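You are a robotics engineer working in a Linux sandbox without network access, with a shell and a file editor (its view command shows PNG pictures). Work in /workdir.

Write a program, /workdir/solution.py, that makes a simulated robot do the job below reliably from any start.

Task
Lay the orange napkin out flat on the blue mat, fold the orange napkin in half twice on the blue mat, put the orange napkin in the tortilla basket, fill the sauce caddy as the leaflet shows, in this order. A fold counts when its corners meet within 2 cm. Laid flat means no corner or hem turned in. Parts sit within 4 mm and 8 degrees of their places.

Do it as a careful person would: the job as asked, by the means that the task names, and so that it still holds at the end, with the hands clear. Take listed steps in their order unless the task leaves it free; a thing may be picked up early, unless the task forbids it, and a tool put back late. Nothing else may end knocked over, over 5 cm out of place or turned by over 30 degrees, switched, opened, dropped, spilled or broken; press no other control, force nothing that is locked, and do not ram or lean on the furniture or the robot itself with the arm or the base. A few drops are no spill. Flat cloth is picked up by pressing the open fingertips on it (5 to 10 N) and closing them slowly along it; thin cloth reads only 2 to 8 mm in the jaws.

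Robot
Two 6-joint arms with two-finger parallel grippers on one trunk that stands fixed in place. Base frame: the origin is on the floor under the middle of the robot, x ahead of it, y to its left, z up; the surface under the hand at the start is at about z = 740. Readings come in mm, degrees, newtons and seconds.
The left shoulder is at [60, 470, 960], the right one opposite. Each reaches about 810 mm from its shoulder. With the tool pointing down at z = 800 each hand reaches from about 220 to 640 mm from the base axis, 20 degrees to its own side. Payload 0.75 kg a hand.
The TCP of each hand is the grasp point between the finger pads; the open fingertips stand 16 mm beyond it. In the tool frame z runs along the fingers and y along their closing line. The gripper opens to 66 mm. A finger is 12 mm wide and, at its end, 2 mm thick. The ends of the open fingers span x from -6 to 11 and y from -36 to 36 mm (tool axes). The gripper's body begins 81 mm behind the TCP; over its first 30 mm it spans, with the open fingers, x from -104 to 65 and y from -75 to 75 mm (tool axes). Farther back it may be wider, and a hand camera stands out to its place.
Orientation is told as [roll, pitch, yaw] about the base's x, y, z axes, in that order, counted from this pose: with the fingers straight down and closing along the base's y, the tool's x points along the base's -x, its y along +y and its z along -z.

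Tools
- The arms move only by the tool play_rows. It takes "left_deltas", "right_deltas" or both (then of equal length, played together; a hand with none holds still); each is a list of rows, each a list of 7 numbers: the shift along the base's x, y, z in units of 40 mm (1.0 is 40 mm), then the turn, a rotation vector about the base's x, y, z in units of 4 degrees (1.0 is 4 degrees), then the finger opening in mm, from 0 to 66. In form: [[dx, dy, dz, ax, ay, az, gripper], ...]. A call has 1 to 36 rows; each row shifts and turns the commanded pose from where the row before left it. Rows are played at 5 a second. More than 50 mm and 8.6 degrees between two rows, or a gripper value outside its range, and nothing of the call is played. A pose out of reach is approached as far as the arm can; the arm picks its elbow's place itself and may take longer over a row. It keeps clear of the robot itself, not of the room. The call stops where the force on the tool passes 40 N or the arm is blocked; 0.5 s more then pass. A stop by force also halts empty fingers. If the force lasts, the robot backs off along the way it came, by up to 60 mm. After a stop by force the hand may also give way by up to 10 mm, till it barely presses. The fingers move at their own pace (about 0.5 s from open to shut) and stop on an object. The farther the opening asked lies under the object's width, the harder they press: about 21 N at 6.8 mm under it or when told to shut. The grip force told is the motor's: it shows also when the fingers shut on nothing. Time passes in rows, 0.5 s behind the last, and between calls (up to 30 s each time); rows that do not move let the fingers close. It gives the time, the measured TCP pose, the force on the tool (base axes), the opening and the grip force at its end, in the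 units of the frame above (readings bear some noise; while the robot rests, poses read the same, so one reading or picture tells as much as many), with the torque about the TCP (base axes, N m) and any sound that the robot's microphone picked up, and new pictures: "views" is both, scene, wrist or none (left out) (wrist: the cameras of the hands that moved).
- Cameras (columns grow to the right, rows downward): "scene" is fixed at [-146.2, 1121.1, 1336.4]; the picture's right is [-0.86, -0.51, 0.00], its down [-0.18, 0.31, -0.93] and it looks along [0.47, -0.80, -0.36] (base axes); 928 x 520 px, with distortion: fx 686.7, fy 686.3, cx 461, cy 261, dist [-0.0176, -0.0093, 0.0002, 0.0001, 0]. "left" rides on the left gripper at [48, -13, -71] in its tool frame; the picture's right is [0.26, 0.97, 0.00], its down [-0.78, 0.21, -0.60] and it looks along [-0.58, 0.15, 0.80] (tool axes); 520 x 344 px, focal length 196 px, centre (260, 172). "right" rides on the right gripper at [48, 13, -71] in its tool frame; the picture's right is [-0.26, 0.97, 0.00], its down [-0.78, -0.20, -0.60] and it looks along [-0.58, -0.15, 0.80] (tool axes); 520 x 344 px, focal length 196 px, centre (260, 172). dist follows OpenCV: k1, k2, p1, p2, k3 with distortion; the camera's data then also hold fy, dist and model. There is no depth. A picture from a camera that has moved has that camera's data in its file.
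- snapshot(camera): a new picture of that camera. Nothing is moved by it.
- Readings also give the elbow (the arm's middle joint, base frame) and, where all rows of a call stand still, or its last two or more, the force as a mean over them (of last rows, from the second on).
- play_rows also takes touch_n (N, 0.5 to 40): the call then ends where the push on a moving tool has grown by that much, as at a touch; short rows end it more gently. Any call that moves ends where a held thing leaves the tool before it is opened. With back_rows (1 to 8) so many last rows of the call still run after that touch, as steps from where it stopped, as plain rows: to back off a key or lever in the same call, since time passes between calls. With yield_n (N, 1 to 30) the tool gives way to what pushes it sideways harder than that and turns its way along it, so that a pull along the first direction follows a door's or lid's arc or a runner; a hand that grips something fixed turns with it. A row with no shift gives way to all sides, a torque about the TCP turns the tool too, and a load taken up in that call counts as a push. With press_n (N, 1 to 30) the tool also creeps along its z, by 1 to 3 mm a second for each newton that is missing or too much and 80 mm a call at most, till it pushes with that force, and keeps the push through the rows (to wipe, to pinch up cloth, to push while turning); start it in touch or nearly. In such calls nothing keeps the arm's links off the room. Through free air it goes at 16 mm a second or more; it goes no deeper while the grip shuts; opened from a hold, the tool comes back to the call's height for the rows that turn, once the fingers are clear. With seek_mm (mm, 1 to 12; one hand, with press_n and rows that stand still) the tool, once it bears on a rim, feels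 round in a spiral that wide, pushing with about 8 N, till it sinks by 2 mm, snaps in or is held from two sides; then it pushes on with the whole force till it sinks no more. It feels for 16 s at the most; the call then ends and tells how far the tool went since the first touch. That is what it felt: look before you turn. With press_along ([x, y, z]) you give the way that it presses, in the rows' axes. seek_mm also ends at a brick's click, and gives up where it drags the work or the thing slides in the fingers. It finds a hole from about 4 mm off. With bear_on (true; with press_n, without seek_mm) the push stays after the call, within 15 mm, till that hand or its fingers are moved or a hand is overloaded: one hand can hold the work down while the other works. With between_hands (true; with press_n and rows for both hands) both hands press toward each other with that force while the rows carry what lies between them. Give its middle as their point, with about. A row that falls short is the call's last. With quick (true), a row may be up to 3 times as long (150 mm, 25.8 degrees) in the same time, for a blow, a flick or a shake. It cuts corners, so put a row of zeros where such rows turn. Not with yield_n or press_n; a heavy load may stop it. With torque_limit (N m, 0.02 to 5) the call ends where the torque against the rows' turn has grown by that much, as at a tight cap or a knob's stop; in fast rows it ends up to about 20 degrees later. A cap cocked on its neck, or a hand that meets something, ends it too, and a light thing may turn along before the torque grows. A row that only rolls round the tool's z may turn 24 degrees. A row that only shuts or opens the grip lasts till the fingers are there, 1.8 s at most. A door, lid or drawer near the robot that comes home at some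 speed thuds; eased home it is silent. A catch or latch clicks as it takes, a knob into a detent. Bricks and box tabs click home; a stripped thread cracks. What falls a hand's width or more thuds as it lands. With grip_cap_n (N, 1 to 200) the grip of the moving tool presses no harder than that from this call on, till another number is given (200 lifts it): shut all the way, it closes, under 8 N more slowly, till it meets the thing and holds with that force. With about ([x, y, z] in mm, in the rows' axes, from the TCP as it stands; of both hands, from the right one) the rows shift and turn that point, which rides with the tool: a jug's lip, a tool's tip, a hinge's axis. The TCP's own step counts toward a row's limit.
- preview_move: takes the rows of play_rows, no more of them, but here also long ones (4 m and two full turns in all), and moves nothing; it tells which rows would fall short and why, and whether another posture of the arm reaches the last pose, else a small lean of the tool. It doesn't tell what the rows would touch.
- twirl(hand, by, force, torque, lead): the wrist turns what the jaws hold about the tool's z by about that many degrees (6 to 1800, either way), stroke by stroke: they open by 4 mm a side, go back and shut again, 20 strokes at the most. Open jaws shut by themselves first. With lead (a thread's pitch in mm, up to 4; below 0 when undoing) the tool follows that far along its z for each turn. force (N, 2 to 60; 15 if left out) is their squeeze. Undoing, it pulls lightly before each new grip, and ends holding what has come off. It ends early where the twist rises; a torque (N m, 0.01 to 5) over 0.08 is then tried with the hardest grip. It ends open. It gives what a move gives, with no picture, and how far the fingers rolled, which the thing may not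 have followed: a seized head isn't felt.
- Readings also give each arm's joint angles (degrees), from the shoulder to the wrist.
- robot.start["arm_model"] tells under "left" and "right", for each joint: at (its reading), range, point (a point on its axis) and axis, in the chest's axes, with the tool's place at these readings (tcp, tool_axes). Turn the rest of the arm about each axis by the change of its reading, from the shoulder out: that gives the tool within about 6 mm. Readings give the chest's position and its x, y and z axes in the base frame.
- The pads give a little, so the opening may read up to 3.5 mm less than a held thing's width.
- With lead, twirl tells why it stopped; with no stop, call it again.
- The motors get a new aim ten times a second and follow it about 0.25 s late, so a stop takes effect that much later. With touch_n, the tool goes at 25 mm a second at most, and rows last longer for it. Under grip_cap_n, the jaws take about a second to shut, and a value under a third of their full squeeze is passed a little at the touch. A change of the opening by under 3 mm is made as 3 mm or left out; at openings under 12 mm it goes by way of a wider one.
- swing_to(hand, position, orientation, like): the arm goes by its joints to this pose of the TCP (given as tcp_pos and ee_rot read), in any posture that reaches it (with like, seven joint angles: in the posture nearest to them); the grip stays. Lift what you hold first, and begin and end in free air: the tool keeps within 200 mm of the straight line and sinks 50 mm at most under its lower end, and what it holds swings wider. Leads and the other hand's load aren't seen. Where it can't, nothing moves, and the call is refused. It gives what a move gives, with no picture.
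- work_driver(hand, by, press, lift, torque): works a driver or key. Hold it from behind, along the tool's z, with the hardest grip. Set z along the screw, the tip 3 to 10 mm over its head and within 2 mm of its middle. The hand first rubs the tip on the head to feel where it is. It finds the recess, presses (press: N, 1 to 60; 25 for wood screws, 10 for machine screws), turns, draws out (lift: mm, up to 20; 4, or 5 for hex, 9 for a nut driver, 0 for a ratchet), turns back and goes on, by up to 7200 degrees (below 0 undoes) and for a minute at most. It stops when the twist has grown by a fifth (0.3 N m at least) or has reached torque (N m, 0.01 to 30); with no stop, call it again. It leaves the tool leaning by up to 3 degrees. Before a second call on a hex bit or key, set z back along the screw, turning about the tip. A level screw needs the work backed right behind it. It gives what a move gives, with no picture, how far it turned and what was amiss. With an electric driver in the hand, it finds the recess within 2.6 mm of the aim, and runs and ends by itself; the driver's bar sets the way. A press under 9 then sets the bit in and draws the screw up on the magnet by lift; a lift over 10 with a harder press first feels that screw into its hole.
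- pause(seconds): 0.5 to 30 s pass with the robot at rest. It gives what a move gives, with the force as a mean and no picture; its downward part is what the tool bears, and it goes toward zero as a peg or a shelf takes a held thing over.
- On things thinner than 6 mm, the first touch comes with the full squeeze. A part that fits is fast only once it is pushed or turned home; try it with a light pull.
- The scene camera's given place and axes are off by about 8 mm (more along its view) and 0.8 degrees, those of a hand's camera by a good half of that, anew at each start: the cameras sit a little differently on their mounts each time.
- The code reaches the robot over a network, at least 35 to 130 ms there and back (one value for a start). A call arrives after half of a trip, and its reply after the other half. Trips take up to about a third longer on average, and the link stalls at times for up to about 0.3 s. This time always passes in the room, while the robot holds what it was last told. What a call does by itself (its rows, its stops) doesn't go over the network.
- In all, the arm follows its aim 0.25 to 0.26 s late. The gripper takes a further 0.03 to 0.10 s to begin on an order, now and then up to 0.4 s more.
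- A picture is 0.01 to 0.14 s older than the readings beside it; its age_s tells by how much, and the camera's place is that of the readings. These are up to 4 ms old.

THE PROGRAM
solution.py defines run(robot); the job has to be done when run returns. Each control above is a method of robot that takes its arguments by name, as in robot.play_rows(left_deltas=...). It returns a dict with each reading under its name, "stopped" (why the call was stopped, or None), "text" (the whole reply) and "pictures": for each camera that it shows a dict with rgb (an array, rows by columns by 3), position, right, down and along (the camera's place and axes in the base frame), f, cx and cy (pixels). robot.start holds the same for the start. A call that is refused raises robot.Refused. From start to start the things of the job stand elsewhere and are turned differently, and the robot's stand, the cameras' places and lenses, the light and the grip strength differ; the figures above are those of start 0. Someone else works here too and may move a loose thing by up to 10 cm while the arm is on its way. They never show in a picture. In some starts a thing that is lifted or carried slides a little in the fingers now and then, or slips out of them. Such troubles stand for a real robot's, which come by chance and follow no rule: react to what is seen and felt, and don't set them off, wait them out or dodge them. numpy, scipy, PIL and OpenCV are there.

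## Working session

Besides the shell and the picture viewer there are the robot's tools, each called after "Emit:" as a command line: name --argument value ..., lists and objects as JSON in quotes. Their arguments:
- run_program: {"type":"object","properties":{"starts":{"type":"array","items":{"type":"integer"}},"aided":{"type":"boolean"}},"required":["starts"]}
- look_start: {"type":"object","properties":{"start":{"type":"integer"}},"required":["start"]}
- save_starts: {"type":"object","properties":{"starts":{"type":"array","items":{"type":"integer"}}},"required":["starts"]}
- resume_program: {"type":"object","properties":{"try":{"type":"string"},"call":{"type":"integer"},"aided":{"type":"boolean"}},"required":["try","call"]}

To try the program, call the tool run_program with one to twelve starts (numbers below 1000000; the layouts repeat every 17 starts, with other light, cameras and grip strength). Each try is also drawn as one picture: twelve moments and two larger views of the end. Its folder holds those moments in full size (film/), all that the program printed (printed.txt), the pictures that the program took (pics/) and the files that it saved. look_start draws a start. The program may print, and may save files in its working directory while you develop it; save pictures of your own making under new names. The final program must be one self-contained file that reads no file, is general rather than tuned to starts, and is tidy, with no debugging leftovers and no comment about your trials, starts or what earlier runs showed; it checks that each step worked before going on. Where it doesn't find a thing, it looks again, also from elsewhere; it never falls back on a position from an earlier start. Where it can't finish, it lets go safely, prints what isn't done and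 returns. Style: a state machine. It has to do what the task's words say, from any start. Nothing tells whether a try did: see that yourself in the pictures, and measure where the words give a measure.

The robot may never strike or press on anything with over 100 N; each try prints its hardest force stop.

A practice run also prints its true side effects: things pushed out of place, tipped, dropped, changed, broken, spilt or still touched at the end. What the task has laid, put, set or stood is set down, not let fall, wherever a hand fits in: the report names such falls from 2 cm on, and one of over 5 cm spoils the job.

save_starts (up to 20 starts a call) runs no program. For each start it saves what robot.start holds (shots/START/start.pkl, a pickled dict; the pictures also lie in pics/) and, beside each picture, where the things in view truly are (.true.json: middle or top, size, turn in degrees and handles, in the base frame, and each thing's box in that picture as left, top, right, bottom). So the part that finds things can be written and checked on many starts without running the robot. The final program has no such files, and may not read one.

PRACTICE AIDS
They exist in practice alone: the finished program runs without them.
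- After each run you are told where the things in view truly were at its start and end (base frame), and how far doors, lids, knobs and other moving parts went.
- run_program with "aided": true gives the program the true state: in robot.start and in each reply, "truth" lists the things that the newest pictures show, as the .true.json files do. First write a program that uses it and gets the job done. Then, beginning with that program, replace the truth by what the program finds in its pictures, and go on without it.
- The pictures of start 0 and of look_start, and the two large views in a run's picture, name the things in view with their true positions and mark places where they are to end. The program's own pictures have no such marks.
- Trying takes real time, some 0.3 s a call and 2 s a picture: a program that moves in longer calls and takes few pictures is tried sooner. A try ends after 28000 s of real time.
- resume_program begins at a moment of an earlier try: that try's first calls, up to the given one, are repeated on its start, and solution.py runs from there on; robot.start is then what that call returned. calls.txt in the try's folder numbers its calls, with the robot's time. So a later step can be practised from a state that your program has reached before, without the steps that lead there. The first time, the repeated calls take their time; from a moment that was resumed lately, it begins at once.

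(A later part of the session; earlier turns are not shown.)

```bash
cd /workdir; cat src/i_caddy.py
```

```text
# ---------------------------------------------------------------- filling the caddy

CLEARANCE = 32.0                       # of a carried thing over what it passes
WINDOW = (225, -625), (740, -100)      # the part of the table where the caddy and its things may stand
# Right-hand poses (x, y, z, heading, tilt) that show the right part of the table.
OVERVIEW = [(520, -400, 1040, 0, 10), (440, -440, 1060, 0, -12), (290, -440, 1060, 0, -15),
            (430, -560, 1050, 90, -15), (380, -300, 1050, 0, -12)]
# Grips on a lying thing: the hand's turn from the bearing of its top, the tilt and a penalty.
UPENDING = ((0, -30, 0), (0, -22, 1), (0, -37, 1), (180, 37, 5), (180, 44, 6))    # leaning over the top
SHIFTING = [(turned, tilt, abs(tilt) / 15) for turned in (0, 180) for tilt in range(-30, 31, 10)]


def posts_of(colour, place, foot):
    if colour == "metal":
        return [[*place, 18, foot + 68]]
    return [[*place, 18, foot + 82], [*place, 11, foot + 122]]


class Hold:
    """A bottle or shaker in the fingers; it is upright when they lean by `tilt`."""

    def __init__(self, name, arm, heading, tilt, frame, foot, view):
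        self.name, self.arm, self.heading, self.tilt = name, arm, heading, tilt
        self.profile, self.origin = profile_of(CRUETS[name]), (foot[:2], heading)
        axes, tip = arm.pose()
        self.offset = axes.T @ (foot - tip) * [1, 0, 1]    # of the foot from the fingertips, tool frame
        self.frame = axes.T @ frame
        self.skin = skin(self.profile, bearing(frame.T @ (view.position - foot))) @ self.frame.T + self.offset
        self.markings = markings(view, tip + self.skin @ axes.T)

    def foot(self):
        axes, tip = self.arm.pose()
        return tip + axes @ self.offset

    def goal(self, foot, heading):
        """The fingertips' place and axes at which the thing stands upright on that point."""
        axes = tool(heading, self.tilt)
        return foot - axes @ self.offset, axes

    def mind_slide(self, view):
        """Tell by its markings whether the thing has slid down in the fingers, and allow for that."""
        axes, tip = self.arm.pose()
        slides = np.arange(0, 36.0)[:, None] * -self.frame[:, 2]
        scores = np.array([self.markings @ markings(view, tip + (self.skin + slide) @ axes.T) for slide in slides])
        note('slide', d=int(scores.argmax()), best=float(scores.max() * 100), zero=float(scores[0] * 100))  # dev
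        if scores.max() > scores[:3].max() + 0.1:
            self.offset, self.skin = self.offset + slides[scores.argmax()], self.skin + slides[scores.argmax()]

    def mind_neck(self):
        """Narrow fingers hold a bottle by its neck: take its foot to hang as low as it may."""
        upright = self.frame[:, 2]
        if self.arm.width < 30:
            self.offset = self.offset - (self.offset @ upright + 114) * upright

    def sight_foot(self, view):
        """Correct where the foot is taken to be, by its outline in this picture."""
        axes, foot = self.arm.pose()[0], self.foot()

        def frames(places):
            return np.array([axes @ self.frame] * len(places)), np.c_[places, np.full(len(places), foot[2])]

        place = fit_outline([view], self.profile, frames, foot[:2], [3, 3], below=25 if self.tilt > 0 else 200)[0]
        note('foot', d=axes.T @ at(place - foot[:2], 0))  # dev
        self.offset = self.offset + 0.6 * axes.T @ at(place - foot[:2], 0)


class Filler:
    """The right hand sets the bottles and shakers into the caddy, one by one."""

    def __init__(self, hands):
        self.hands, self.rig, self.room = hands, hands.rig, hands.room
        self.arm = self.rig.arms["right"]
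        self.caddy = None
        self.waiting = list(CRUETS)
        self.places = {}     # on the table; the shakers' names are only guessed until `told_apart`
        self.told_apart = False
        self.held = None     # a Hold

    def empty_holes(self):
        return list(range(len(CRUETS) - len(self.waiting), len(CRUETS)))

    def next_hole(self):
        return placed(self.caddy, HOLES[self.empty_holes()[0]])

    def overview(self, shift):
        return [self.rig.look({"right": [self.hands.raised("right", 905),
                                         pose(np.add(tip, shift), tool(heading, tilt), OPEN)]})[0]
                for *tip, heading, tilt in OVERVIEW]

    def vacant(self, places):
        """Which of these places are in reach, and clear of the leaflet and of the things found so far."""
        clear = [norm(places - other) > 30 for other in self.places.values()]
        return np.all(clear + [norm(places - self.arm.shoulder[:2]) < 650,
                               self.room.to_leaflet(places, TABLE_Z) > 45], 0)

    def take_stock(self, shift):
        """Look over the right part of the table; true if the caddy and all waiting things are found."""
        views = self.overview(shift)
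        leaflet = None if self.room.leaflet_seen else find_leaflet(views, self.room.mat)
        if leaflet:
            self.room.leaflet, self.room.leaflet_seen = leaflet, True
        found = self.locate_caddy(views)
        if found and stands_in(views, CRUETS[self.waiting[0]], self.next_hole()):
            self.waiting.pop(0)
        self.places, self.told_apart = {}, False
        self.post_all()
        self.room.blank_out(views, ["caddy", *CRUETS])
        for colour in dict.fromkeys(CRUETS[name] for name in self.waiting):
            names = [name for name in self.waiting if CRUETS[name] == colour]
            least = 0.19 if colour == "metal" else 0.13
            self.places.update(zip(names, find_standing(views, colour, len(names), *WINDOW, self.vacant, least)))
        self.post_all()
        note('stock', caddy=self.caddy, places={k[:3]: v.round().tolist() for k, v in self.places.items()}, leaflet=self.room.leaflet[0], merits=str(MERITS[-4:]))  # dev
        return found and len(self.places) == len(self.waiting)

    def locate_caddy(self, views):
        """Find the caddy by its holes or, once these are mostly filled, by the bottles in it."""
        empty, guesses = self.empty_holes(), [] if self.caddy is None else [self.caddy]
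        if len(empty) > 3:
            guesses.append(find_caddy(views, empty))
        else:
            red, yellow = (find_standing(views, colour, 1, *WINDOW) for colour in ("red", "yellow"))
            if red and yellow:
                angle = bearing(yellow[0] - red[0])
                guesses.append(np.r_[red[0] - turn2(angle) @ HOLES[0], angle])
        fits = [fit_caddy(views, guess, empty) for guess in guesses if guess is not None]
        caddy, points = max(fits, key=lambda fit: fit[1], default=(None, 0))
        if points > 25 * len(empty):
            self.caddy = caddy
        return points > 25 * len(empty)

    def post_all(self):
        """Tell the room where everything stands."""
        for number, (name, colour) in enumerate(CRUETS.items()):
            self.room.posts.pop(name, None)
            if name in self.places:
                self.room.posts[name] = posts_of(colour, self.places[name], TABLE_Z)
            elif name not in self.waiting:
                self.room.posts[name] = posts_of(colour, placed(self.caddy, HOLES[number]), SEAT_Z)
        if self.caddy is not None:
            self.room.posts["caddy"] = ([[x, y, 6, z + 5] for x, y, z in placed(self.caddy, BOARD)]
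                                        + [[x, y, 42, PLATE_Z] for x, y in placed(self.caddy, HOLES)])

    def tell_shakers_apart(self):
        """Look at each waiting shaker from the side and name it; false if one is not there."""
        names, looks = list(self.places), []
        for name in names:
            place = self.places[name]
            heading = min(self.arm.outward(place) + np.arange(-120, 121, 15), key=lambda way: self.room.grip_cost(
                "right", at(place - 80 * along(way), 906), way, 24, OPEN, None))
            view, = self.rig.look({"right": [self.hands.raised("right", 900),
                                             pose(at(place - 75 * along(heading), 895), tool(heading, 24), OPEN)]})
            found = find_standing([view], "metal", 1, place - 26, place + 26)
            if not found:
                return False
            looks.append((found[0], shaker_looks(view, found[0])[-len(names):]))
            note('shaker', at=found[0], looks=np.round(shaker_looks(view, found[0]) * 100))  # dev
        order = max(itertools.permutations(looks), key=lambda way: np.trace([look for _, look in way]))
        self.places, self.told_apart = dict(zip(names, (place for place, _ in order))), True
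        self.post_all()
        return True

    def plan(self, name):
        """The fingers' tilt, and the hand's headings at the thing and at its hole."""
        options = []
        for tilt in (8, 14, 20, 26, 32, 0, -8, -16):
            cost, taking = self.room.astride("right", at(self.places[name], TABLE_Z + GRIP_HEIGHT), tilt, 58, name)
            more, giving = self.room.astride("right", at(self.next_hole(), SEAT_Z + GRIP_HEIGHT), tilt, 44, name)
            options.append((cost + more + (tilt / 20) ** 2 + 3 * (tilt < 8), tilt, taking, giving))
        note('plan', k=name, best=np.array(min(options)))  # dev
        if np.isinf(min(options)[0]):
            raise Trouble(f"the hand has no room to set the {name}")
        return min(options)[1:]

    def pick(self, name, tilt, heading):
        """Look at the thing from close by and grip it; true if it is held."""
        rig, axes, colour, place = self.rig, tool(heading, tilt), CRUETS[name], self.places[name]
        profile, offset = profile_of(colour), GRIP_HEIGHT * UP + 12 * axes[:, 2]
        over = at(place + offset[:2], TABLE_Z + profile[-1, 1] + 28)
        view, = rig.look({"right": [self.hands.raised("right", 905), pose(at(over, 905), axes, 58), pose(over)]})
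        found = find_standing([view], colour, 1, place - 30, place + 30)
        note('pre', k=name, d=found[0] - place if found else None)  # dev
        if not found or norm(found[0] - place) > 20:
            return False
        tip = at(found[0], TABLE_Z) + offset
        rig.move({"right": [pose(at(tip, over[2] - 6), axes, pace=12), pose(tip + 8 * UP, pace=20)]})
        if rig.move({"right": [pose(tip, axes, pace=5), pose(), pose(grip=0), pose()]}) and self.gripping():
            view = rig.view("right")
            place = fit_outline([view], profile, standing, rig.tip("right")[:2] - offset[:2], [6, 6])[0]
            self.held = Hold(name, self.arm, heading, tilt, np.eye(3), at(place, TABLE_Z), view)
            note('gripped', w=self.arm.width, offset=self.held.offset)  # dev
            return True
        self.let_go(58)
        return False

    def gripping(self):
        return 30 < self.arm.width < 40

    def bring(self, path, heading, rest=0):
        """Take the held thing's foot through (point, pace) waypoints; true if it is still held."""
        way = [pose(*self.held.goal(foot, heading), pace=pace) for foot, pace in path]
        return self.rig.move({"right": way}, rest) and self.gripping()

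    def carry_over(self, place, heading, least=PLATE_Z):
        """Lift the held thing over all that is in the way and take it to that place."""
        start = self.held.foot()
        height = max(self.room.highest(start[:2], place, self.held.name), least) + CLEARANCE
        lift = [(start + 14 * UP, 10), (at(start, height), 30)] if start[2] < height - 14 else [(at(start, height), 20)]
        way = [pose(*self.held.goal(foot, self.held.heading), pace=pace) for foot, pace in lift]
        way += [pose(*self.held.goal(at(spot, height), heading), pace=35) for spot in (0.3 * start[:2] + 0.7 * place, place)]
        self.held.heading = heading
        return self.rig.move({"right": way}, rest=2) and self.gripping()

    def let_go(self, opening):
        tip = self.rig.tip("right")
        self.rig.move({"right": [pose(grip=opening), pose(), pose(tip + 12 * UP, pace=6),
                                 pose(at(tip, max(tip[2] + 12, 905)), pace=25)]}, rest=1)
        self.held = None

    def sight_hole(self, view):
        """Correct the caddy's place by this picture; false if its holes are not seen there."""
        empty = self.empty_holes()
        caddy, points = fit_caddy([view], self.caddy, empty)
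        note('sight', d=caddy - self.caddy, n=points)  # dev
        if points >= 8 * min(len(empty), 3):
            self.caddy = caddy
        return points >= 8 * min(len(empty), 3)

    def find_hole(self, heading):
        """Carry the held thing over its hole; if that hides the hole, look at it from the side."""
        for aside in (0, 75, -75):
            if aside:
                sideways = across(along(heading))
                aside *= np.sign(sideways @ (self.arm.shoulder[:2] - self.next_hole()))
                spot = self.next_hole() + aside * sideways - 2 * (self.held.tilt - 8) * along(heading)
            else:
                spot = self.next_hole()
            if self.room.to_leaflet(spot, TABLE_Z) < 50 and aside:
                continue
            if not self.carry_over(spot, heading, PLATE_Z + 40):
                return False
            view = self.rig.view("right")
            self.held.mind_slide(view)
            if self.sight_hole(view):
                return not aside or self.carry_over(self.next_hole(), heading)
        return False

    def sink(self, depth):
        """Lower the held thing in small steps until it bears on something or is that low."""
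        lags, foot = [], self.held.foot
        while foot()[2] > depth and sum(lags[-2:]) < 3.2 and len(lags) < 20:
            before = foot()[2]
            self.rig.play({"right": [[0, 0, -0.05, 0, 0, 0, 0]] * 2})
            lags.append(4 - (before - foot()[2]))
        note('sunk', z=float(foot()[2]), lags=np.array(lags))  # dev
        return max(sum(lags[-2:]), 0)

    def insert(self, heading):
        """Feel the held thing into its hole, trying the likeliest spots first; true if it went in."""
        rig, held, steps = self.rig, self.held, np.arange(-6, 6.1, 0.5)
        aims = np.array(list(itertools.product(steps, steps)))
        chances = np.exp(-norm(aims) ** 2 / 8)
        for attempt in range(10):
            if attempt % 4 == 0:
                if not self.bring([(at(self.next_hole(), PLATE_Z + 14), 20)], heading, rest=2):
                    return False
                view = rig.view("right")
                held.mind_slide(view)
                held.sight_foot(view)
                self.sight_hole(view)
            above = at(self.next_hole() + aims[chances.argmax()], PLATE_Z + 5)
            if not self.bring([(above, 4)], heading):
                return False
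            rig.settle({"right": held.goal(above, heading)}, within=1.3)
            tried = held.foot()[:2] - self.next_hole()
            note('peck', tried=tried)  # dev
            strain = self.sink(SEAT_Z - 10)
            if held.foot()[2] < SEAT_Z + 9:
                return self.gripping()
            chances *= 1 - 0.95 * np.exp(-norm(aims - tried) ** 2 / 4)
            rig.play({"right": [[0, 0, (strain + 9) / 120, 0, 0, 0, 0]] * 3})
        return False

    def set_down(self, place, heading):
        """Stand the held thing on the table, even if it has slid down to its neck."""
        for _ in range(2):
            self.held.mind_neck()
            firm = self.gripping()
            if self.arm.width > 8 and (self.carry_over(place, heading, TABLE_Z + 30) or not firm):
                break
        if self.gripping():
            self.held.mind_slide(self.rig.view("right"))
        if self.arm.width > 8:
            self.bring([(at(place, TABLE_Z + 14), 20)], heading)
            self.sink(TABLE_Z - (12 if self.gripping() else 36))
        self.let_go(58)

    def put_back(self):
        if self.held:
            self.set_down(*self.held.origin)

    def set_next(self):
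        """Set the next thing into its hole; false if that failed and the table needs a new look."""
        name = self.waiting[0]
        if CRUETS[name] == "metal" and not (self.told_apart or self.tell_shakers_apart()):
            return False
        tilt, taking, giving = self.plan(name)
        if not self.pick(name, tilt, taking):
            return False
        del self.places[name]
        if dev_drop(self):  # dev
            return False  # dev
        if not (self.find_hole(giving) and self.insert(giving)):
            self.put_back()
            return False
        self.let_go(44)
        seated = stands_in([self.rig.view("right")], CRUETS[name], self.next_hole())
        note('seated', k=name, ok=seated)  # dev
        if seated:
            self.waiting.remove(name)
            self.post_all()
        return seated

    def all_stand(self, shifts):
        """A last look at the caddy: true if every thing stands in its hole."""
        heading, unseen = self.arm.outward(self.caddy), list(zip(CRUETS.values(), placed(self.caddy, HOLES)))
        for shift in shifts:
            tip = at(self.caddy[:2] - 60 * along(heading), 1010) + shift
            views = self.rig.look({"right": [self.hands.raised("right", 905), pose(tip, tool(heading, -5), OPEN)]})
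            unseen = [(colour, hole) for colour, hole in unseen if not stands_in(views, colour, hole)]
            note('allstand', unseen=len(unseen))  # dev
            if not unseen:
                break
        return not unseen

    # ------------------------------------------------------------ things that have fallen over

    def stand_up(self, shift):
        """Look for a waiting thing that lies on its side and stand it up; true if one was found."""
        views = self.overview(shift)
        self.post_all()
        self.room.blank_out(views, ["caddy", *CRUETS])
        for name in [name for name in self.waiting if name not in self.places]:
            place = find_lying(views, CRUETS[name], self.room.mat, *WINDOW, self.vacant)
            if place is None:
                continue
            if self.lying_grip(name, place, UPENDING)[0] > 10:
                place = self.lay_on_mat(name, place)
            if place is not None and self.pick_lying(name, place, UPENDING):
                spot, heading = self.free_spot(place[:2])
                self.held.heading, self.held.origin = heading, (spot, heading)
                self.bring([(at(spot, 900), 25)], heading)
                self.put_back()
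            return True
        return False

    def lying_grip(self, name, place, grips):
        """The best (cost, turn, tilt) of these grips for a lying thing."""
        options = []
        for turned, tilt, more in grips:
            waist, heading = at(place, TABLE_Z + RADIUS + 4), place[2] + turned
            wrist = waist - HAND_LENGTH * tool(heading, tilt)[:, 2]
            more += max(235 - norm((wrist - self.arm.shoulder)[:2]), 0) / 2
            options.append((self.room.grip_cost("right", waist, heading, tilt, OPEN, name) + more, turned, tilt))
        return min(options)

    def pick_lying(self, name, place, grips):
        """Grip a lying thing and lift it; true if it is held."""
        rig, waist = self.rig, at(place, TABLE_Z + RADIUS + 4)
        cost, turned, tilt = self.lying_grip(name, place, grips)
        note('fallen', k=name, place=place, cost=cost, turned=turned, tilt=tilt)  # dev
        if np.isinf(cost):
            raise Trouble(f"the {name} lies where the hand cannot take it")
        axes = tool(place[2] + turned, tilt)
        over = waist - 75 * axes[:, 2]
        view, = rig.look({"right": [self.hands.raised("right", 905), pose(at(over, 905), axes, OPEN), pose(over, pace=25)]})
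        place = fit_outline([view], profile_of(CRUETS[name]), lying, place, [9, 9, 12])[0]
        axes, ((upright,), (foot,)) = tool(place[2] + turned, tilt), lying(place[None])
        tip = at(place, waist[2]) + 14 * axes[:, 2]
        rig.move({"right": [pose(at(tip, over[2] - 15), axes, pace=15), pose(tip + 10 * UP, pace=15)]})
        if rig.move({"right": [pose(tip, axes, pace=5), pose(), pose(grip=0), pose()]}) and self.gripping():
            self.held = Hold(name, self.arm, place[2] + turned, tilt + (-90 if turned else 90), upright, foot,
                             rig.view("right"))
            if rig.move({"right": [pose(tip + 20 * UP, pace=10), pose(at(tip, 940), pace=30)]}) and self.gripping():
                return True
        self.let_go(OPEN)
        return False

    def lay_on_mat(self, name, place):
        """Move a lying thing to where the hand has room to stand it up; gives its new place, or None."""
        _, turned, tilt = self.lying_grip(name, place, SHIFTING)
        goal = min((np.r_[self.room.mat[0], -135, angle] for angle in range(0, 360, 10)), key=lambda goal: (
            self.lying_grip(name, goal, UPENDING)[0] + self.lying_grip(name, goal, [(turned, tilt, 0)])[0]))
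        if not self.pick_lying(name, place, SHIFTING):
            return None
        axes = tool(goal[2] + turned, tilt)
        tip = at(goal, MAT_Z + RADIUS + 6) + 14 * axes[:, 2]
        self.rig.move({"right": [pose(at(tip, 940), axes, pace=35), pose(tip + 15 * UP, pace=25), pose(tip, pace=5)]})
        laid = self.gripping()
        self.let_go(OPEN)
        return goal if laid else None

    def free_spot(self, near):
        """A place with room round it, and the heading, at which to stand the held thing up."""
        places = plane((330, -580), (560, -290), 0)[::15, ::15, :2].reshape(-1, 2)
        posts = self.room.posts_but(self.held.name)
        room = (norm(places[:, None] - posts[:, :2]) - posts[:, 2]).min(1)
        options = []
        for place in places[np.argsort(norm(places - near) / 20 - np.minimum(room, 75))[:20]]:
            cost, heading = self.room.astride("right", at(place, TABLE_Z + WAIST), self.held.tilt, 58, self.held.name)
            options.append((cost + len(options) / 8, *place, heading))
        note('spot', best=np.array(min(options)))  # dev
        return np.array(min(options)[1:3]), min(options)[3]
```

```bash
cd /workdir; grep -n '^==' runs/054_start88/dev.txt | sed -n '/461:/,$p' | cut -c1-170 | head -90; ls runs/054_start88; grep -n '^== \(state\|skim\|look\)' tmp/x_start0/dev.txt | cut -c1-120
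```

```text
461:== state to=fill n=304 t=506.8 
464:== shaker at=[325.0,-408.9] looks=[20.0,-20.0,-36.0] 
467:== shaker at=[360.0,-553.6] looks=[-36.0,36.0,-43.0] 
471:== shaker at=[327.2,-326.5] looks=[-18.0,-12.0,15.0] 
472:== plan k=saltshaker best=[2.7,20.0,-51.0,-67.8] 
476:== pre k=saltshaker d=[-0.6,0.6] 
480:== gripped w=34.9 offset=[20.6,-0.0,41.5] 
483:== slide d=0 best=83.1 zero=83.1 
484:== sight d=[-0.8,2.5,0.0] n=19 
487:== slide d=0 best=89.5 zero=89.5 
488:== sight d=[-0.5,2.6,0.0] n=15 
491:== slide d=2 best=74.9 zero=36.8 
498:== sunk z=739.4 lags=[0.0,-1.2,-0.1,2.1,3.0] 
501:== state to=take_stock n=328 t=545.0 
513:== stock caddy=[556.1,-352.9,158.7] places={'sal':[327.0,-326.0],'pep':[360.0,-554.0],'chi':[324.0,-410.0]} leaflet=[688.1,-331.1] merits=[[32,31,32,12,2],[31],[45],[
514:== state to=fill n=339 t=560.6 
517:== shaker at=[327.4,-326.0] looks=[-19.0,-10.0,13.0] 
520:== shaker at=[359.9,-553.6] looks=[-36.0,36.0,-43.0] 
523:== shaker at=[322.9,-407.9] looks=[17.0,-17.0,-46.0] 
524:== plan k=saltshaker best=[2.7,20.0,-50.7,-67.6] 
527:== pre k=saltshaker d=[-1.0,-2.2] 
531:== gripped w=34.9 offset=[18.4,-0.0,43.0] 
534:== slide d=0 best=78.1 zero=78.1 
535:== sight d=[-0.6,1.0,0.0] n=21 
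538:== slide d=0 best=81.3 zero=81.3 
539:== sight d=[-0.2,1.1,0.0] n=21 
542:== slide d=3 best=63.3 zero=28.1 
548:== sunk z=740.6 lags=[0.6,-0.1,0.9,2.3] 
550:== state to=take_stock n=362 t=600.1 
562:== stock caddy=[556.7,-352.7,158.8] places={'pep':[327.0,-325.0],'chi':[320.0,-411.0]} leaflet=[688.1,-331.1] merits=[[34,26,31,2,3],[31],[40,7],[33,39,32,13]] 
563:== state to=fill n=373 t=615.6 
566:== shaker at=[327.5,-326.3] looks=[-19.0,-10.0,14.0] 
569:== shaker at=[321.0,-410.4] looks=[16.0,-16.0,-47.0] 
570:== plan k=peppershaker best=[2.5,14.0,-51.1,-71.6] 
573:== pre k=peppershaker d=[-1.0,-2.0] 
577:== gripped w=34.9 offset=[11.7,-0.0,44.3] 
580:== slide d=0 best=85.4 zero=85.4 
581:== sight d=[-0.8,0.7,0.1] n=46 
584:== slide d=0 best=87.3 zero=87.3 
585:== foot d=[2.3,-0.0,-0.6] 
586:== sight d=[-0.5,-0.3,-0.2] n=46 
590:== peck tried=[-0.4,0.0] 
600:== sunk z=745.1 lags=[2.5,-0.4,2.0,0.6,-0.4,0.3,-0.5,1.1,3.7] 
603:== seated k=peppershaker ok=True 
604:== state to=fill n=400 t=655.9 
605:== plan k=chilishaker best=[2.6,14.0,-27.7,-74.7] 
608:== pre k=chilishaker d=[-0.6,-0.2] 
612:== gripped w=34.9 offset=[13.6,0.0,44.2] 
615:== slide d=3 best=49.0 zero=34.7 
616:== sight d=[0.5,0.2,-0.0] n=36 
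619:== slide d=3 best=47.7 zero=30.4 
620:== foot d=[-0.6,-1.0,0.2] 
621:== sight d=[-0.3,-0.2,0.0] n=24 
623:== peck tried=[-0.8,-1.0] 
632:== sunk z=747.1 lags=[-0.0,0.6,0.5,0.6,-0.0,0.3,0.5,3.9] 
635:== seated k=chilishaker ok=True 
calls.txt
dev.txt
film
film.png
log.pkl
pics
printed.txt
solution.py
1:== state to=calibrate n=0 t=0 
3:== state to=look_around n=0 t=0 
18:== state to=spread n=12 t=16.4 
22:== look st=spread area=8.4 
30:== skim l=[-0.0,0.0,-0.0] r=[-0.0,-0.0,0.0] 
32:== state to=spread n=22 t=30.0 
37:== look st=spread area=8.4 
38:== state to=fold_once n=25 t=33.1 
62:== state to=check_halved n=38 t=53.0 
66:== look st=check_halved area=8.4 
67:== state to=fold_twice n=41 t=55.5 
116:== state to=check_folded n=73 t=101.3 
120:== look st=check_folded area=8.4 
121:== state to=put_away n=76 t=106.2 
137:== state to=check_basket n=86 t=125.1 
```

Emit:
run_program --starts '[93,94,95,96,97,98,99,100,101,102,103,104]' --aided true

```text
start 93: the program ran to its end; ended at 341 s after 197 calls; force stops 0; side effects: none; picture: runs/057_start93/film.png
truly, at the start (base frame, mm): orange napkin middle [626.0, 364.0, 756.0], its own corners [[557.0, 454.0, 742.0], [585.0, 319.0, 742.0], [622.0, 336.0, 773.0], [665.0, 454.0, 741.0]], 30% lying open; blue mat top [435.0, -25.0, 742.0], turned -90.0 degrees; tortilla basket top [368.0, 312.0, 745.0], turned -91.0 degrees; sauce caddy middle [560.0, -482.0, 770.0], turned -28.0 degrees; red sauce bottle middle [383.0, -451.0, 801.0], turned -119.0 degrees; green sauce bottle middle [457.0, -310.0, 801.0], turned 29.0 degrees; yellow sauce bottle middle [313.0, -526.0, 801.0], turned 104.0 degrees; salt shaker middle [339.0, -305.0, 774.0], turned -1.0 degrees; pepper shaker middle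 [377.0, -372.0, 774.0], turned -42.0 degrees; chili shaker middle [278.0, -416.0, 774.0], turned 71.0 degrees; tortilla basket middle [368.0, 312.0, 757.0], turned -91.0 degrees
truly, at the end (base frame, mm): orange napkin middle [369.0, 296.0, 749.0], its own corners [[310.0, 216.0, 757.0], [309.0, 216.0, 760.0], [300.0, 238.0, 762.0], [320.0, 229.0, 750.0]], 26% lying open; blue mat top [435.0, -25.0, 742.0], turned -90.0 degrees; tortilla basket top [368.0, 312.0, 745.0], turned -91.0 degrees; sauce caddy middle [560.0, -482.0, 770.0], turned -28.0 degrees; red sauce bottle middle [383.0, -451.0, 801.0], turned -119.0 degrees; green sauce bottle middle [457.0, -310.0, 801.0], turned 29.0 degrees; yellow sauce bottle middle [313.0, -526.0, 801.0], turned 104.0 degrees; salt shaker middle [339.0, -305.0, 774.0], turned -1.0 degrees; pepper shaker middle [377.0, -372.0, 774.0], turned -42.0 degrees; chili shaker middle [278.0, -416.0, 774.0], turned 71.0 degrees; tortilla basket middle [368.0, 312.0, 757.0], turned -91.0 degrees
fold_once 5 184.2 P[293,293,294,298,416,417] D417 o0.99
fold_twice 5 219.0 P[4,6,296,298,300,302] D302 o0.5
put_away 5 309.5 P[3,6,8,15,16,19] D20 o0.26
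BASKET 5 338.4 P[1,16,17,22,24,24] D25 o0.26
Stopped: enough. Not done: fill the sauce caddy.
Not in the caddy: red bottle, green bottle, yellow bottle, salt shaker, pepper shaker, chili shaker.

start 94: the program ran to its end; ended at 498 s after 275 calls; force stops 0; side effects: none; picture: runs/057_start94/film.png
truly, at the start (base frame, mm): orange napkin middle [587.0, 296.0, 753.0], its own corners [[525.0, 366.0, 755.0], [542.0, 254.0, 742.0], [633.0, 287.0, 770.0], [664.0, 394.0, 741.0]], 32% lying open; blue mat top [435.0, -25.0, 742.0], turned -90.0 degrees; tortilla basket top [365.0, 345.0, 745.0], turned -99.0 degrees; sauce caddy middle [468.0, -459.0, 770.0], turned -111.0 degrees; red sauce bottle middle [327.0, -444.0, 801.0], turned -94.0 degrees; green sauce bottle middle [504.0, -286.0, 801.0], turned -124.0 degrees; yellow sauce bottle middle [268.0, -276.0, 801.0], turned -46.0 degrees; salt shaker middle [249.0, -380.0, 774.0], turned -177.0 degrees; pepper shaker middle [261.0, -466.0, 774.0], turned 154.0 degrees; chili shaker middle [319.0, -373.0, 774.0], turned -65.0 degrees; tortilla basket middle [365.0, 345.0, 757.0], turned -99.0 degrees
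truly, at the end (base frame, mm): orange napkin middle [389.0, -34.0, 744.0], its own corners [[325.0, -183.0, 743.0], [322.0, 112.0, 743.0], [318.0, 114.0, 750.0], [318.0, -177.0, 744.0]], 50% lying open; blue mat top [435.0, -25.0, 742.0], turned -90.0 degrees; tortilla basket top [365.0, 345.0, 745.0], turned -99.0 degrees; sauce caddy middle [468.0, -459.0, 770.0], turned -111.0 degrees; red sauce bottle middle [327.0, -444.0, 801.0], turned -94.0 degrees; green sauce bottle middle [504.0, -286.0, 801.0], turned -124.0 degrees; yellow sauce bottle middle [268.0, -276.0, 801.0], turned -46.0 degrees; salt shaker middle [249.0, -380.0, 774.0], turned -177.0 degrees; pepper shaker middle [261.0, -466.0, 774.0], turned 154.0 degrees; chili shaker middle [319.0, -373.0, 774.0], turned -65.0 degrees; tortilla basket middle [365.0, 345.0, 757.0], turned -99.0 degrees
fold_once 18 468.8 P[288,291,292,293,408,416] D416 o0.99
Stopped: time. Not done: fold the napkin in half twice; put the napkin in the basket; fill the sauce caddy.

start 95: the program ran to its end; ended at 482 s after 235 calls; force stops 0; side effects: none; picture: runs/057_start95/film.png
truly, at the start (base frame, mm): orange napkin middle [626.0, 282.0, 756.0], its own corners [[609.0, 392.0, 742.0], [561.0, 264.0, 742.0], [653.0, 257.0, 768.0], [707.0, 330.0, 741.0]], 31% lying open; blue mat top [435.0, -25.0, 742.0], turned -90.0 degrees; tortilla basket top [374.0, 339.0, 745.0], turned -101.0 degrees; sauce caddy middle [555.0, -408.0, 770.0], turned 6.0 degrees; red sauce bottle middle [336.0, -434.0, 801.0], turned -9.0 degrees; green sauce bottle middle [418.0, -577.0, 801.0], turned -168.0 degrees; yellow sauce bottle middle [394.0, -421.0, 801.0], turned 99.0 degrees; salt shaker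 middle [277.0, -450.0, 774.0], turned 87.0 degrees; pepper shaker middle [315.0, -328.0, 774.0], turned -46.0 degrees; chili shaker middle [484.0, -298.0, 774.0], turned 98.0 degrees; tortilla basket middle [374.0, 339.0, 757.0], turned -101.0 degrees
truly, at the end (base frame, mm): orange napkin middle [420.0, -21.0, 744.0], its own corners [[275.0, 125.0, 753.0], [273.0, -164.0, 743.0], [570.0, -165.0, 746.0], [566.0, 115.0, 743.0]], 96% lying open; blue mat top [435.0, -25.0, 742.0], turned -90.0 degrees; tortilla basket top [374.0, 339.0, 745.0], turned -101.0 degrees; sauce caddy middle [555.0, -408.0, 770.0], turned 6.0 degrees; red sauce bottle middle [336.0, -434.0, 801.0], turned -9.0 degrees; green sauce bottle middle [418.0, -577.0, 801.0], turned -168.0 degrees; yellow sauce bottle middle [394.0, -421.0, 801.0], turned 99.0 degrees; salt shaker middle [277.0, -450.0, 774.0], turned 87.0 degrees; pepper shaker middle [315.0, -328.0, 774.0], turned -46.0 degrees; chili shaker middle [484.0, -298.0, 774.0], turned 98.0 degrees; tortilla basket middle [374.0, 339.0, 757.0], turned -101.0 degrees
Stopped: time. Not done: lay the napkin out flat; fold the napkin in half twice; put the napkin in the basket; fill the sauce caddy.

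start 96: the program ran to its end; ended at 425 s after 250 calls; force stops 0; side effects: none; picture: runs/057_start96/film.png
truly, at the start (base frame, mm): orange napkin middle [651.0, 311.0, 755.0], its own corners [[594.0, 389.0, 755.0], [611.0, 269.0, 741.0], [699.0, 312.0, 763.0], [711.0, 398.0, 741.0]], 27% lying open; blue mat top [435.0, -25.0, 742.0], turned -90.0 degrees; tortilla basket top [374.0, 365.0, 745.0], turned -81.0 degrees; sauce caddy middle [595.0, -357.0, 770.0], turned -95.0 degrees; red sauce bottle middle [401.0, -395.0, 801.0], turned -176.0 degrees; green sauce bottle middle [366.0, -308.0, 801.0], turned -139.0 degrees; yellow sauce bottle middle [256.0, -374.0, 801.0], turned -155.0 degrees; salt shaker middle [277.0, -299.0, 774.0], turned 17.0 degrees; pepper shaker middle [335.0, -379.0, 774.0], turned -110.0 degrees; chili shaker middle [433.0, -541.0, 774.0], turned -46.0 degrees; tortilla basket middle [374.0, 365.0, 757.0], turned -81.0 degrees
truly, at the end (base frame, mm): orange napkin middle [368.0, 351.0, 748.0], its own corners [[312.0, 269.0, 749.0], [314.0, 270.0, 750.0], [312.0, 271.0, 757.0], [311.0, 272.0, 747.0]], 25% lying open; blue mat top [435.0, -25.0, 742.0], turned -90.0 degrees; tortilla basket top [374.0, 365.0, 745.0], turned -81.0 degrees; sauce caddy middle [595.0, -357.0, 770.0], turned -95.0 degrees; red sauce bottle middle [401.0, -395.0, 801.0], turned -176.0 degrees; green sauce bottle middle [366.0, -308.0, 801.0], turned -139.0 degrees; yellow sauce bottle middle [256.0, -374.0, 801.0], turned -155.0 degrees; salt shaker middle [277.0, -299.0, 774.0], turned 17.0 degrees; pepper shaker middle [335.0, -379.0, 774.0], turned -110.0 degrees; chili shaker middle [433.0, -541.0, 774.0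], turned -46.0 degrees; tortilla basket middle [374.0, 365.0, 757.0], turned -81.0 degrees
fold_once 9 281.8 P[278,292,295,296,400,421] D421 o0.98
fold_twice 9 308.3 P[4,7,292,295,299,302] D302 o0.5
put_away 9 394.7 P[3,4,5,6,9,11] D14 o0.26
BASKET 9 422.7 P[1,2,2,2,3,4] D10 o0.25
Stopped: enough. Not done: fill the sauce caddy.
Not in the caddy: red bottle, green bottle, yellow bottle, salt shaker, pepper shaker, chili shaker.

start 97: the program ran to its end; ended at 495 s after 248 calls; force stops 1, the hardest at 40 N; side effects: none; picture: runs/057_start97/film.png
truly, at the start (base frame, mm): orange napkin middle [648.0, 243.0, 757.0], its own corners [[565.0, 309.0, 742.0], [608.0, 185.0, 742.0], [637.0, 211.0, 775.0], [667.0, 330.0, 741.0]], 29% lying open; blue mat top [435.0, -75.0, 742.0], turned -90.0 degrees; tortilla basket top [369.0, 320.0, 745.0], turned -89.0 degrees; sauce caddy middle [554.0, -383.0, 770.0], turned -92.0 degrees; red sauce bottle middle [349.0, -354.0, 801.0], turned -96.0 degrees; green sauce bottle middle [413.0, -381.0, 801.0], turned -107.0 degrees; yellow sauce bottle middle [279.0, -361.0, 801.0], turned 68.0 degrees; salt shaker middle [412.0, -527.0, 774.0], turned 87.0 degrees; pepper shaker middle [313.0, -468.0, 774.0], turned -8.0 degrees; chili shaker middle [286.0, -298.0, 774.0], turned -164.0 degrees; tortilla basket middle [369.0, 320.0, 757.0], turned -89.0 degrees; sauce caddy leaflet middle [763.0, -178.0, 873.0], turned -93.0 degrees
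truly, at the end (base frame, mm): orange napkin middle [428.0, -21.0, 744.0], its own corners [[556.0, -183.0, 747.0], [556.0, 84.0, 750.0], [302.0, 142.0, 750.0], [272.0, -149.0, 743.0]], 96% lying open; blue mat top [435.0, -75.0, 742.0], turned -90.0 degrees; tortilla basket top [369.0, 320.0, 745.0], turned -89.0 degrees; sauce caddy middle [554.0, -383.0, 770.0], turned -92.0 degrees; red sauce bottle middle [349.0, -354.0, 801.0], turned -96.0 degrees; green sauce bottle middle [413.0, -381.0, 801.0], turned -107.0 degrees; yellow sauce bottle middle [279.0, -361.0, 801.0], turned 68.0 degrees; salt shaker middle [412.0, -527.0, 774.0], turned 87.0 degrees; pepper shaker middle [313.0, -468.0, 774.0], turned -8.0 degrees; chili shaker middle [286.0, -298.0, 774.0], turned -164.0 degrees; tortilla basket middle [369.0, 320.0, 757.0], turned -89.0 degrees
Stopped: time. Not done: lay the napkin out flat; fold the napkin in half twice; put the napkin in the basket; fill the sauce caddy.

start 98: the program ran to its end; ended at 509 s after 299 calls; force stops 0; side effects: none; picture: runs/057_start98/film.png
truly, at the start (base frame, mm): orange napkin middle [631.0, 324.0, 757.0], its own corners [[590.0, 429.0, 741.0], [584.0, 293.0, 741.0], [693.0, 325.0, 758.0], [682.0, 424.0, 741.0]], 31% lying open; blue mat top [435.0, -25.0, 742.0], turned -90.0 degrees; tortilla basket top [373.0, 314.0, 745.0], turned -86.0 degrees; sauce caddy middle [564.0, -359.0, 770.0], turned -5.0 degrees; red sauce bottle middle [361.0, -541.0, 801.0], turned -160.0 degrees; green sauce bottle middle [345.0, -349.0, 801.0], turned 97.0 degrees; yellow sauce bottle middle [272.0, -303.0, 801.0], turned 92.0 degrees; salt shaker middle [433.0, -493.0, 774.0], turned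 40.0 degrees; pepper shaker middle [279.0, -420.0, 774.0], turned 88.0 degrees; chili shaker middle [411.0, -324.0, 774.0], turned 88.0 degrees; tortilla basket middle [373.0, 314.0, 757.0], turned -86.0 degrees
truly, at the end (base frame, mm): orange napkin middle [516.0, -38.0, 754.0], its own corners [[595.0, -130.0, 764.0], [441.0, -10.0, 743.0], [559.0, 113.0, 759.0], [535.0, -146.0, 759.0]], 29% lying open; blue mat top [435.0, -25.0, 742.0], turned -90.0 degrees; tortilla basket top [373.0, 314.0, 745.0], turned -86.0 degrees; sauce caddy middle [564.0, -359.0, 770.0], turned -5.0 degrees; red sauce bottle middle [361.0, -541.0, 801.0], turned -160.0 degrees; green sauce bottle middle [345.0, -349.0, 801.0], turned 97.0 degrees; yellow sauce bottle middle [272.0, -303.0, 801.0], turned 92.0 degrees; salt shaker middle [433.0, -493.0, 774.0], turned 40.0 degrees; pepper shaker middle [279.0, -420.0, 774.0], turned 88.0 degrees; chili shaker middle [411.0, -324.0, 774.0], turned 88.0 degrees; tortilla basket middle [373.0, 314.0, 757.0], turned -86.0 degrees
fold_once 10 303.2 P[281,281,287,296,400,410] D410 o0.94
fold_twice 10 332.2 P[5,8,293,295,299,301] D301 o0.5
Stopped: time. Not done: lay the napkin out flat; fold the napkin in half twice; put the napkin in the basket; fill the sauce caddy.

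start 99: the program ran to its end; ended at 373 s after 232 calls; force stops 0; side effects: none; picture: runs/057_start99/film.png
truly, at the start (base frame, mm): orange napkin middle [622.0, 322.0, 756.0], its own corners [[569.0, 413.0, 745.0], [580.0, 281.0, 742.0], [669.0, 308.0, 773.0], [667.0, 412.0, 741.0]], 31% lying open; blue mat top [435.0, -25.0, 742.0], turned -90.0 degrees; tortilla basket top [397.0, 309.0, 745.0], turned -87.0 degrees; sauce caddy middle [605.0, -408.0, 770.0], turned -80.0 degrees; red sauce bottle middle [401.0, -324.0, 801.0], turned 94.0 degrees; green sauce bottle middle [449.0, -409.0, 801.0], turned -45.0 degrees; yellow sauce bottle middle [478.0, -518.0, 801.0], turned 147.0 degrees; salt shaker middle [392.0, -569.0, 774.0], turned 9.0 degrees; pepper shaker middle [386.0, -476.0, 774.0], turned -60.0 degrees; chili shaker middle [346.0, -308.0, 774.0], turned -84.0 degrees; tortilla basket middle [397.0, 309.0, 757.0], turned -87.0 degrees
truly, at the end (base frame, mm): orange napkin middle [397.0, 308.0, 750.0], its own corners [[348.0, 227.0, 749.0], [350.0, 241.0, 752.0], [332.0, 222.0, 748.0], [340.0, 226.0, 758.0]], 26% lying open; blue mat top [435.0, -25.0, 742.0], turned -90.0 degrees; tortilla basket top [397.0, 309.0, 745.0], turned -87.0 degrees; sauce caddy middle [605.0, -408.0, 770.0], turned -80.0 degrees; red sauce bottle middle [401.0, -324.0, 801.0], turned 94.0 degrees; green sauce bottle middle [449.0, -409.0, 801.0], turned -45.0 degrees; yellow sauce bottle middle [478.0, -518.0, 801.0], turned 147.0 degrees; salt shaker middle [392.0, -569.0, 774.0], turned 9.0 degrees; pepper shaker middle [386.0, -476.0, 774.0], turned -60.0 degrees; chili shaker middle [346.0, -308.0, 774.0], turned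 -84.0 degrees; tortilla basket middle [397.0, 309.0, 757.0], turned -87.0 degrees
fold_once 4 144.8 P[278,286,295,295,400,415] D415 o0.96
fold_twice 4 170.2 P[6,6,291,294,296,299] D299 o0.49
fold_twice 4 240.4 P[6,12,275,281,285,291] D291 o0.48
put_away 4 344.7 P[2,5,6,7,8,9] D11 o0.26
BASKET 4 370.5 P[8,9,14,17,18,26] D26 o0.26
Stopped: enough. Not done: fill the sauce caddy.
Not in the caddy: red bottle, green bottle, yellow bottle, salt shaker, pepper shaker, chili shaker.

start 100: the program ran to its end; ended at 485 s after 260 calls; force stops 0; side effects: none; picture: runs/057_start100/film.png
truly, at the start (base frame, mm): orange napkin middle [643.0, 284.0, 755.0], its own corners [[594.0, 369.0, 754.0], [592.0, 254.0, 742.0], [688.0, 274.0, 764.0], [708.0, 354.0, 741.0]], 29% lying open; blue mat top [435.0, -25.0, 742.0], turned -90.0 degrees; tortilla basket top [338.0, 355.0, 745.0], turned -91.0 degrees; sauce caddy middle [597.0, -484.0, 770.0], turned 72.0 degrees; red sauce bottle middle [370.0, -333.0, 801.0], turned 55.0 degrees; green sauce bottle middle [542.0, -324.0, 801.0], turned -66.0 degrees; yellow sauce bottle middle [385.0, -418.0, 801.0], turned 54.0 degrees; salt shaker middle [459.0, -296.0, 774.0], turned 16.0 degrees; pepper shaker middle [313.0, -534.0, 774.0], turned -6.0 degrees; chili shaker middle [273.0, -296.0, 774.0], turned 11.0 degrees; tortilla basket middle [338.0, 355.0, 757.0], turned -91.0 degrees
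truly, at the end (base frame, mm): orange napkin middle [432.0, -20.0, 744.0], its own corners [[581.0, 121.0, 751.0], [560.0, -165.0, 755.0], [279.0, -161.0, 743.0], [294.0, 124.0, 746.0]], 97% lying open; blue mat top [435.0, -25.0, 742.0], turned -90.0 degrees; tortilla basket top [338.0, 355.0, 745.0], turned -91.0 degrees; sauce caddy middle [597.0, -484.0, 770.0], turned 72.0 degrees; red sauce bottle middle [370.0, -333.0, 801.0], turned 55.0 degrees; green sauce bottle middle [542.0, -324.0, 801.0], turned -66.0 degrees; yellow sauce bottle middle [385.0, -418.0, 801.0], turned 54.0 degrees; salt shaker middle [459.0, -296.0, 774.0], turned 16.0 degrees; pepper shaker middle [313.0, -534.0, 774.0], turned -6.0 degrees; chili shaker middle [273.0, -296.0, 774.0], turned 11.0 degrees; tortilla basket middle [338.0, 355.0, 757.0], turned -91.0 degrees
Stopped: time. Not done: lay the napkin out flat; fold the napkin in half twice; put the napkin in the basket; fill the sauce caddy.

start 101: the program ran to its end; ended at 393 s after 237 calls; force stops 0; side effects: none; picture: runs/057_start101/film.png
truly, at the start (base frame, mm): orange napkin middle [619.0, 338.0, 756.0], its own corners [[592.0, 433.0, 741.0], [580.0, 301.0, 741.0], [664.0, 345.0, 763.0], [656.0, 404.0, 741.0]], 25% lying open; blue mat top [435.0, -25.0, 742.0], turned -90.0 degrees; tortilla basket top [372.0, 365.0, 745.0], turned -82.0 degrees; sauce caddy middle [593.0, -385.0, 770.0], turned -102.0 degrees; red sauce bottle middle [462.0, -302.0, 801.0], turned 83.0 degrees; green sauce bottle middle [453.0, -372.0, 801.0], turned 111.0 degrees; yellow sauce bottle middle [379.0, -442.0, 801.0], turned 165.0 degrees; salt shaker middle [319.0, -360.0, 774.0], turned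 -98.0 degrees; pepper shaker middle [262.0, -271.0, 774.0], turned -14.0 degrees; chili shaker middle [264.0, -520.0, 774.0], turned -13.0 degrees; tortilla basket middle [372.0, 365.0, 757.0], turned -82.0 degrees
truly, at the end (base frame, mm): orange napkin middle [364.0, 356.0, 749.0], its own corners [[304.0, 280.0, 750.0], [309.0, 280.0, 752.0], [300.0, 277.0, 752.0], [306.0, 279.0, 756.0]], 25% lying open; blue mat top [435.0, -25.0, 742.0], turned -90.0 degrees; tortilla basket top [372.0, 365.0, 745.0], turned -82.0 degrees; sauce caddy middle [593.0, -385.0, 770.0], turned -102.0 degrees; red sauce bottle middle [462.0, -302.0, 801.0], turned 83.0 degrees; green sauce bottle middle [453.0, -372.0, 801.0], turned 111.0 degrees; yellow sauce bottle middle [379.0, -442.0, 801.0], turned 165.0 degrees; salt shaker middle [319.0, -360.0, 774.0], turned -98.0 degrees; pepper shaker middle [262.0, -271.0, 774.0], turned -14.0 degrees; chili shaker middle [264.0, -520.0, 774.0], turned -13.0 degrees; tortilla basket middle [372.0, 365.0, 757.0], turned -82.0 degrees
fold_once 6 239.3 P[282,290,296,296,407,416] D416 o0.97
fold_twice 6 265.4 P[2,5,292,294,296,298] D298 o0.49
put_away 6 362.0 P[6,9,14,16,16,17] D17 o0.27
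BASKET 6 390.4 P[2,3,5,5,6,9] D9 o0.25
Stopped: enough. Not done: fill the sauce caddy.
Not in the caddy: red bottle, green bottle, yellow bottle, salt shaker, pepper shaker, chili shaker.

start 102: the program ran to its end; ended at 331 s after 191 calls; force stops 0; side effects: none; picture: runs/057_start102/film.png
truly, at the start (base frame, mm): orange napkin middle [616.0, 375.0, 756.0], its own corners [[530.0, 439.0, 758.0], [594.0, 327.0, 742.0], [627.0, 339.0, 783.0], [661.0, 456.0, 741.0]], 29% lying open; blue mat top [435.0, -25.0, 742.0], turned -90.0 degrees; tortilla basket top [364.0, 324.0, 745.0], turned -99.0 degrees; sauce caddy middle [503.0, -440.0, 770.0], turned -93.0 degrees; red sauce bottle middle [370.0, -510.0, 801.0], turned -91.0 degrees; green sauce bottle middle [376.0, -275.0, 801.0], turned -39.0 degrees; yellow sauce bottle middle [331.0, -442.0, 801.0], turned -48.0 degrees; salt shaker middle [441.0, -279.0, 774.0], turned 178.0 degrees; pepper shaker middle [265.0, -353.0, 774.0], turned -121.0 degrees; chili shaker middle [279.0, -272.0, 774.0], turned -51.0 degrees; tortilla basket middle [364.0, 324.0, 757.0], turned -99.0 degrees
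truly, at the end (base frame, mm): orange napkin middle [370.0, 315.0, 751.0], its own corners [[313.0, 235.0, 757.0], [311.0, 257.0, 751.0], [303.0, 241.0, 747.0], [308.0, 234.0, 747.0]], 24% lying open; blue mat top [435.0, -25.0, 742.0], turned -90.0 degrees; tortilla basket top [364.0, 324.0, 745.0], turned -99.0 degrees; sauce caddy middle [503.0, -440.0, 770.0], turned -93.0 degrees; red sauce bottle middle [370.0, -510.0, 801.0], turned -91.0 degrees; green sauce bottle middle [376.0, -275.0, 801.0], turned -39.0 degrees; yellow sauce bottle middle [331.0, -442.0, 801.0], turned -48.0 degrees; salt shaker middle [441.0, -279.0, 774.0], turned 178.0 degrees; pepper shaker middle [265.0, -353.0, 774.0], turned -121.0 degrees; chili shaker middle [279.0, -272.0, 774.0], turned -51.0 degrees; tortilla basket middle [364.0, 324.0, 757.0], turned -99.0 degrees
fold_once 5 191.9 P[289,291,292,294,411,415] D415 o0.97
fold_twice 5 216.5 P[1,11,286,287,296,297] D297 o0.49
put_away 5 304.0 P[4,6,7,7,10,10] D13 o0.25
BASKET 5 329.4 P[5,9,12,18,22,23] D24 o0.24
Stopped: enough. Not done: fill the sauce caddy.
Not in the caddy: red bottle, green bottle, yellow bottle, salt shaker, pepper shaker, chili shaker.

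start 103: the program ran to its end; ended at 494 s after 278 calls; force stops 0; side effects: none; picture: runs/057_start103/film.png
truly, at the start (base frame, mm): orange napkin middle [632.0, 350.0, 757.0], its own corners [[578.0, 420.0, 750.0], [616.0, 300.0, 742.0], [625.0, 305.0, 773.0], [661.0, 452.0, 741.0]], 29% lying open; blue mat top [435.0, -25.0, 742.0], turned -90.0 degrees; tortilla basket top [371.0, 336.0, 745.0], turned -105.0 degrees; sauce caddy middle [524.0, -326.0, 770.0], turned 4.0 degrees; red sauce bottle middle [431.0, -456.0, 801.0], turned -97.0 degrees; green sauce bottle middle [525.0, -538.0, 801.0], turned -116.0 degrees; yellow sauce bottle middle [304.0, -421.0, 801.0], turned -2.0 degrees; salt shaker middle [319.0, -536.0, 774.0], turned -150.0 degrees; pepper shaker middle [358.0, -344.0, 774.0], turned -111.0 degrees; chili shaker middle [305.0, -280.0, 774.0], turned 34.0 degrees; tortilla basket middle [371.0, 336.0, 757.0], turned -105.0 degrees; sauce caddy leaflet middle [766.0, -216.0, 873.0], turned -89.0 degrees
truly, at the end (base frame, mm): orange napkin middle [378.0, -38.0, 746.0], its own corners [[313.0, -190.0, 749.0], [315.0, -184.0, 743.0], [312.0, 109.0, 743.0], [310.0, 106.0, 744.0]], 49% lying open; blue mat top [435.0, -25.0, 742.0], turned -90.0 degrees; tortilla basket top [371.0, 336.0, 745.0], turned -105.0 degrees; sauce caddy middle [524.0, -326.0, 770.0], turned 4.0 degrees; red sauce bottle middle [431.0, -456.0, 801.0], turned -97.0 degrees; green sauce bottle middle [525.0, -538.0, 801.0], turned -116.0 degrees; yellow sauce bottle middle [304.0, -421.0, 801.0], turned -2.0 degrees; salt shaker middle [319.0, -536.0, 774.0], turned -150.0 degrees; pepper shaker middle [358.0, -344.0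, 774.0], turned -111.0 degrees; chili shaker middle [305.0, -280.0, 774.0], turned 34.0 degrees; tortilla basket middle [371.0, 336.0, 757.0], turned -105.0 degrees
fold_once 18 466.3 P[271,288,290,295,404,406] D406 o0.96
Stopped: time. Not done: fold the napkin in half twice; put the napkin in the basket; fill the sauce caddy.

start 104: the program ran to its end; ended at 478 s after 281 calls; force stops 0; side effects: none; picture: runs/057_start104/film.png
truly, at the start (base frame, mm): orange napkin middle [658.0, 301.0, 759.0], its own corners [[594.0, 377.0, 741.0], [626.0, 243.0, 742.0], [650.0, 278.0, 783.0], [682.0, 394.0, 741.0]], 28% lying open; blue mat top [435.0, -25.0, 742.0], turned -90.0 degrees; tortilla basket top [391.0, 338.0, 745.0], turned -95.0 degrees; sauce caddy middle [577.0, -348.0, 770.0], turned 163.0 degrees; red sauce bottle middle [299.0, -459.0, 801.0], turned -44.0 degrees; green sauce bottle middle [379.0, -415.0, 801.0], turned 96.0 degrees; yellow sauce bottle middle [410.0, -481.0, 801.0], turned 113.0 degrees; salt shaker middle [354.0, -280.0, 774.0], turned 141.0 degrees; pepper shaker middle [391.0, -574.0, 774.0], turned -77.0 degrees; chili shaker middle [345.0, -347.0, 774.0], turned -110.0 degrees; tortilla basket middle [391.0, 338.0, 757.0], turned -95.0 degrees
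truly, at the end (base frame, mm): orange napkin middle [427.0, -28.0, 744.0], its own corners [[294.0, -187.0, 752.0], [580.0, -153.0, 760.0], [562.0, 127.0, 750.0], [277.0, 102.0, 745.0]], 98% lying open; blue mat top [435.0, -25.0, 742.0], turned -90.0 degrees; tortilla basket top [391.0, 338.0, 745.0], turned -95.0 degrees; sauce caddy middle [577.0, -348.0, 770.0], turned 163.0 degrees; red sauce bottle middle [299.0, -459.0, 801.0], turned -44.0 degrees; green sauce bottle middle [379.0, -415.0, 801.0], turned 96.0 degrees; yellow sauce bottle middle [410.0, -481.0, 801.0], turned 113.0 degrees; salt shaker middle [354.0, -280.0, 774.0], turned 141.0 degrees; pepper shaker middle [391.0, -574.0, 774.0], turned -77.0 degrees; chili shaker middle [345.0, -347.0, 774.0], turned -110.0 degrees; tortilla basket middle [391.0, 338.0, 757.0], turned -95.0 degrees
Stopped: time. Not done: lay the napkin out flat; fold the napkin in half twice; put the napkin in the basket; fill the sauce caddy.
```

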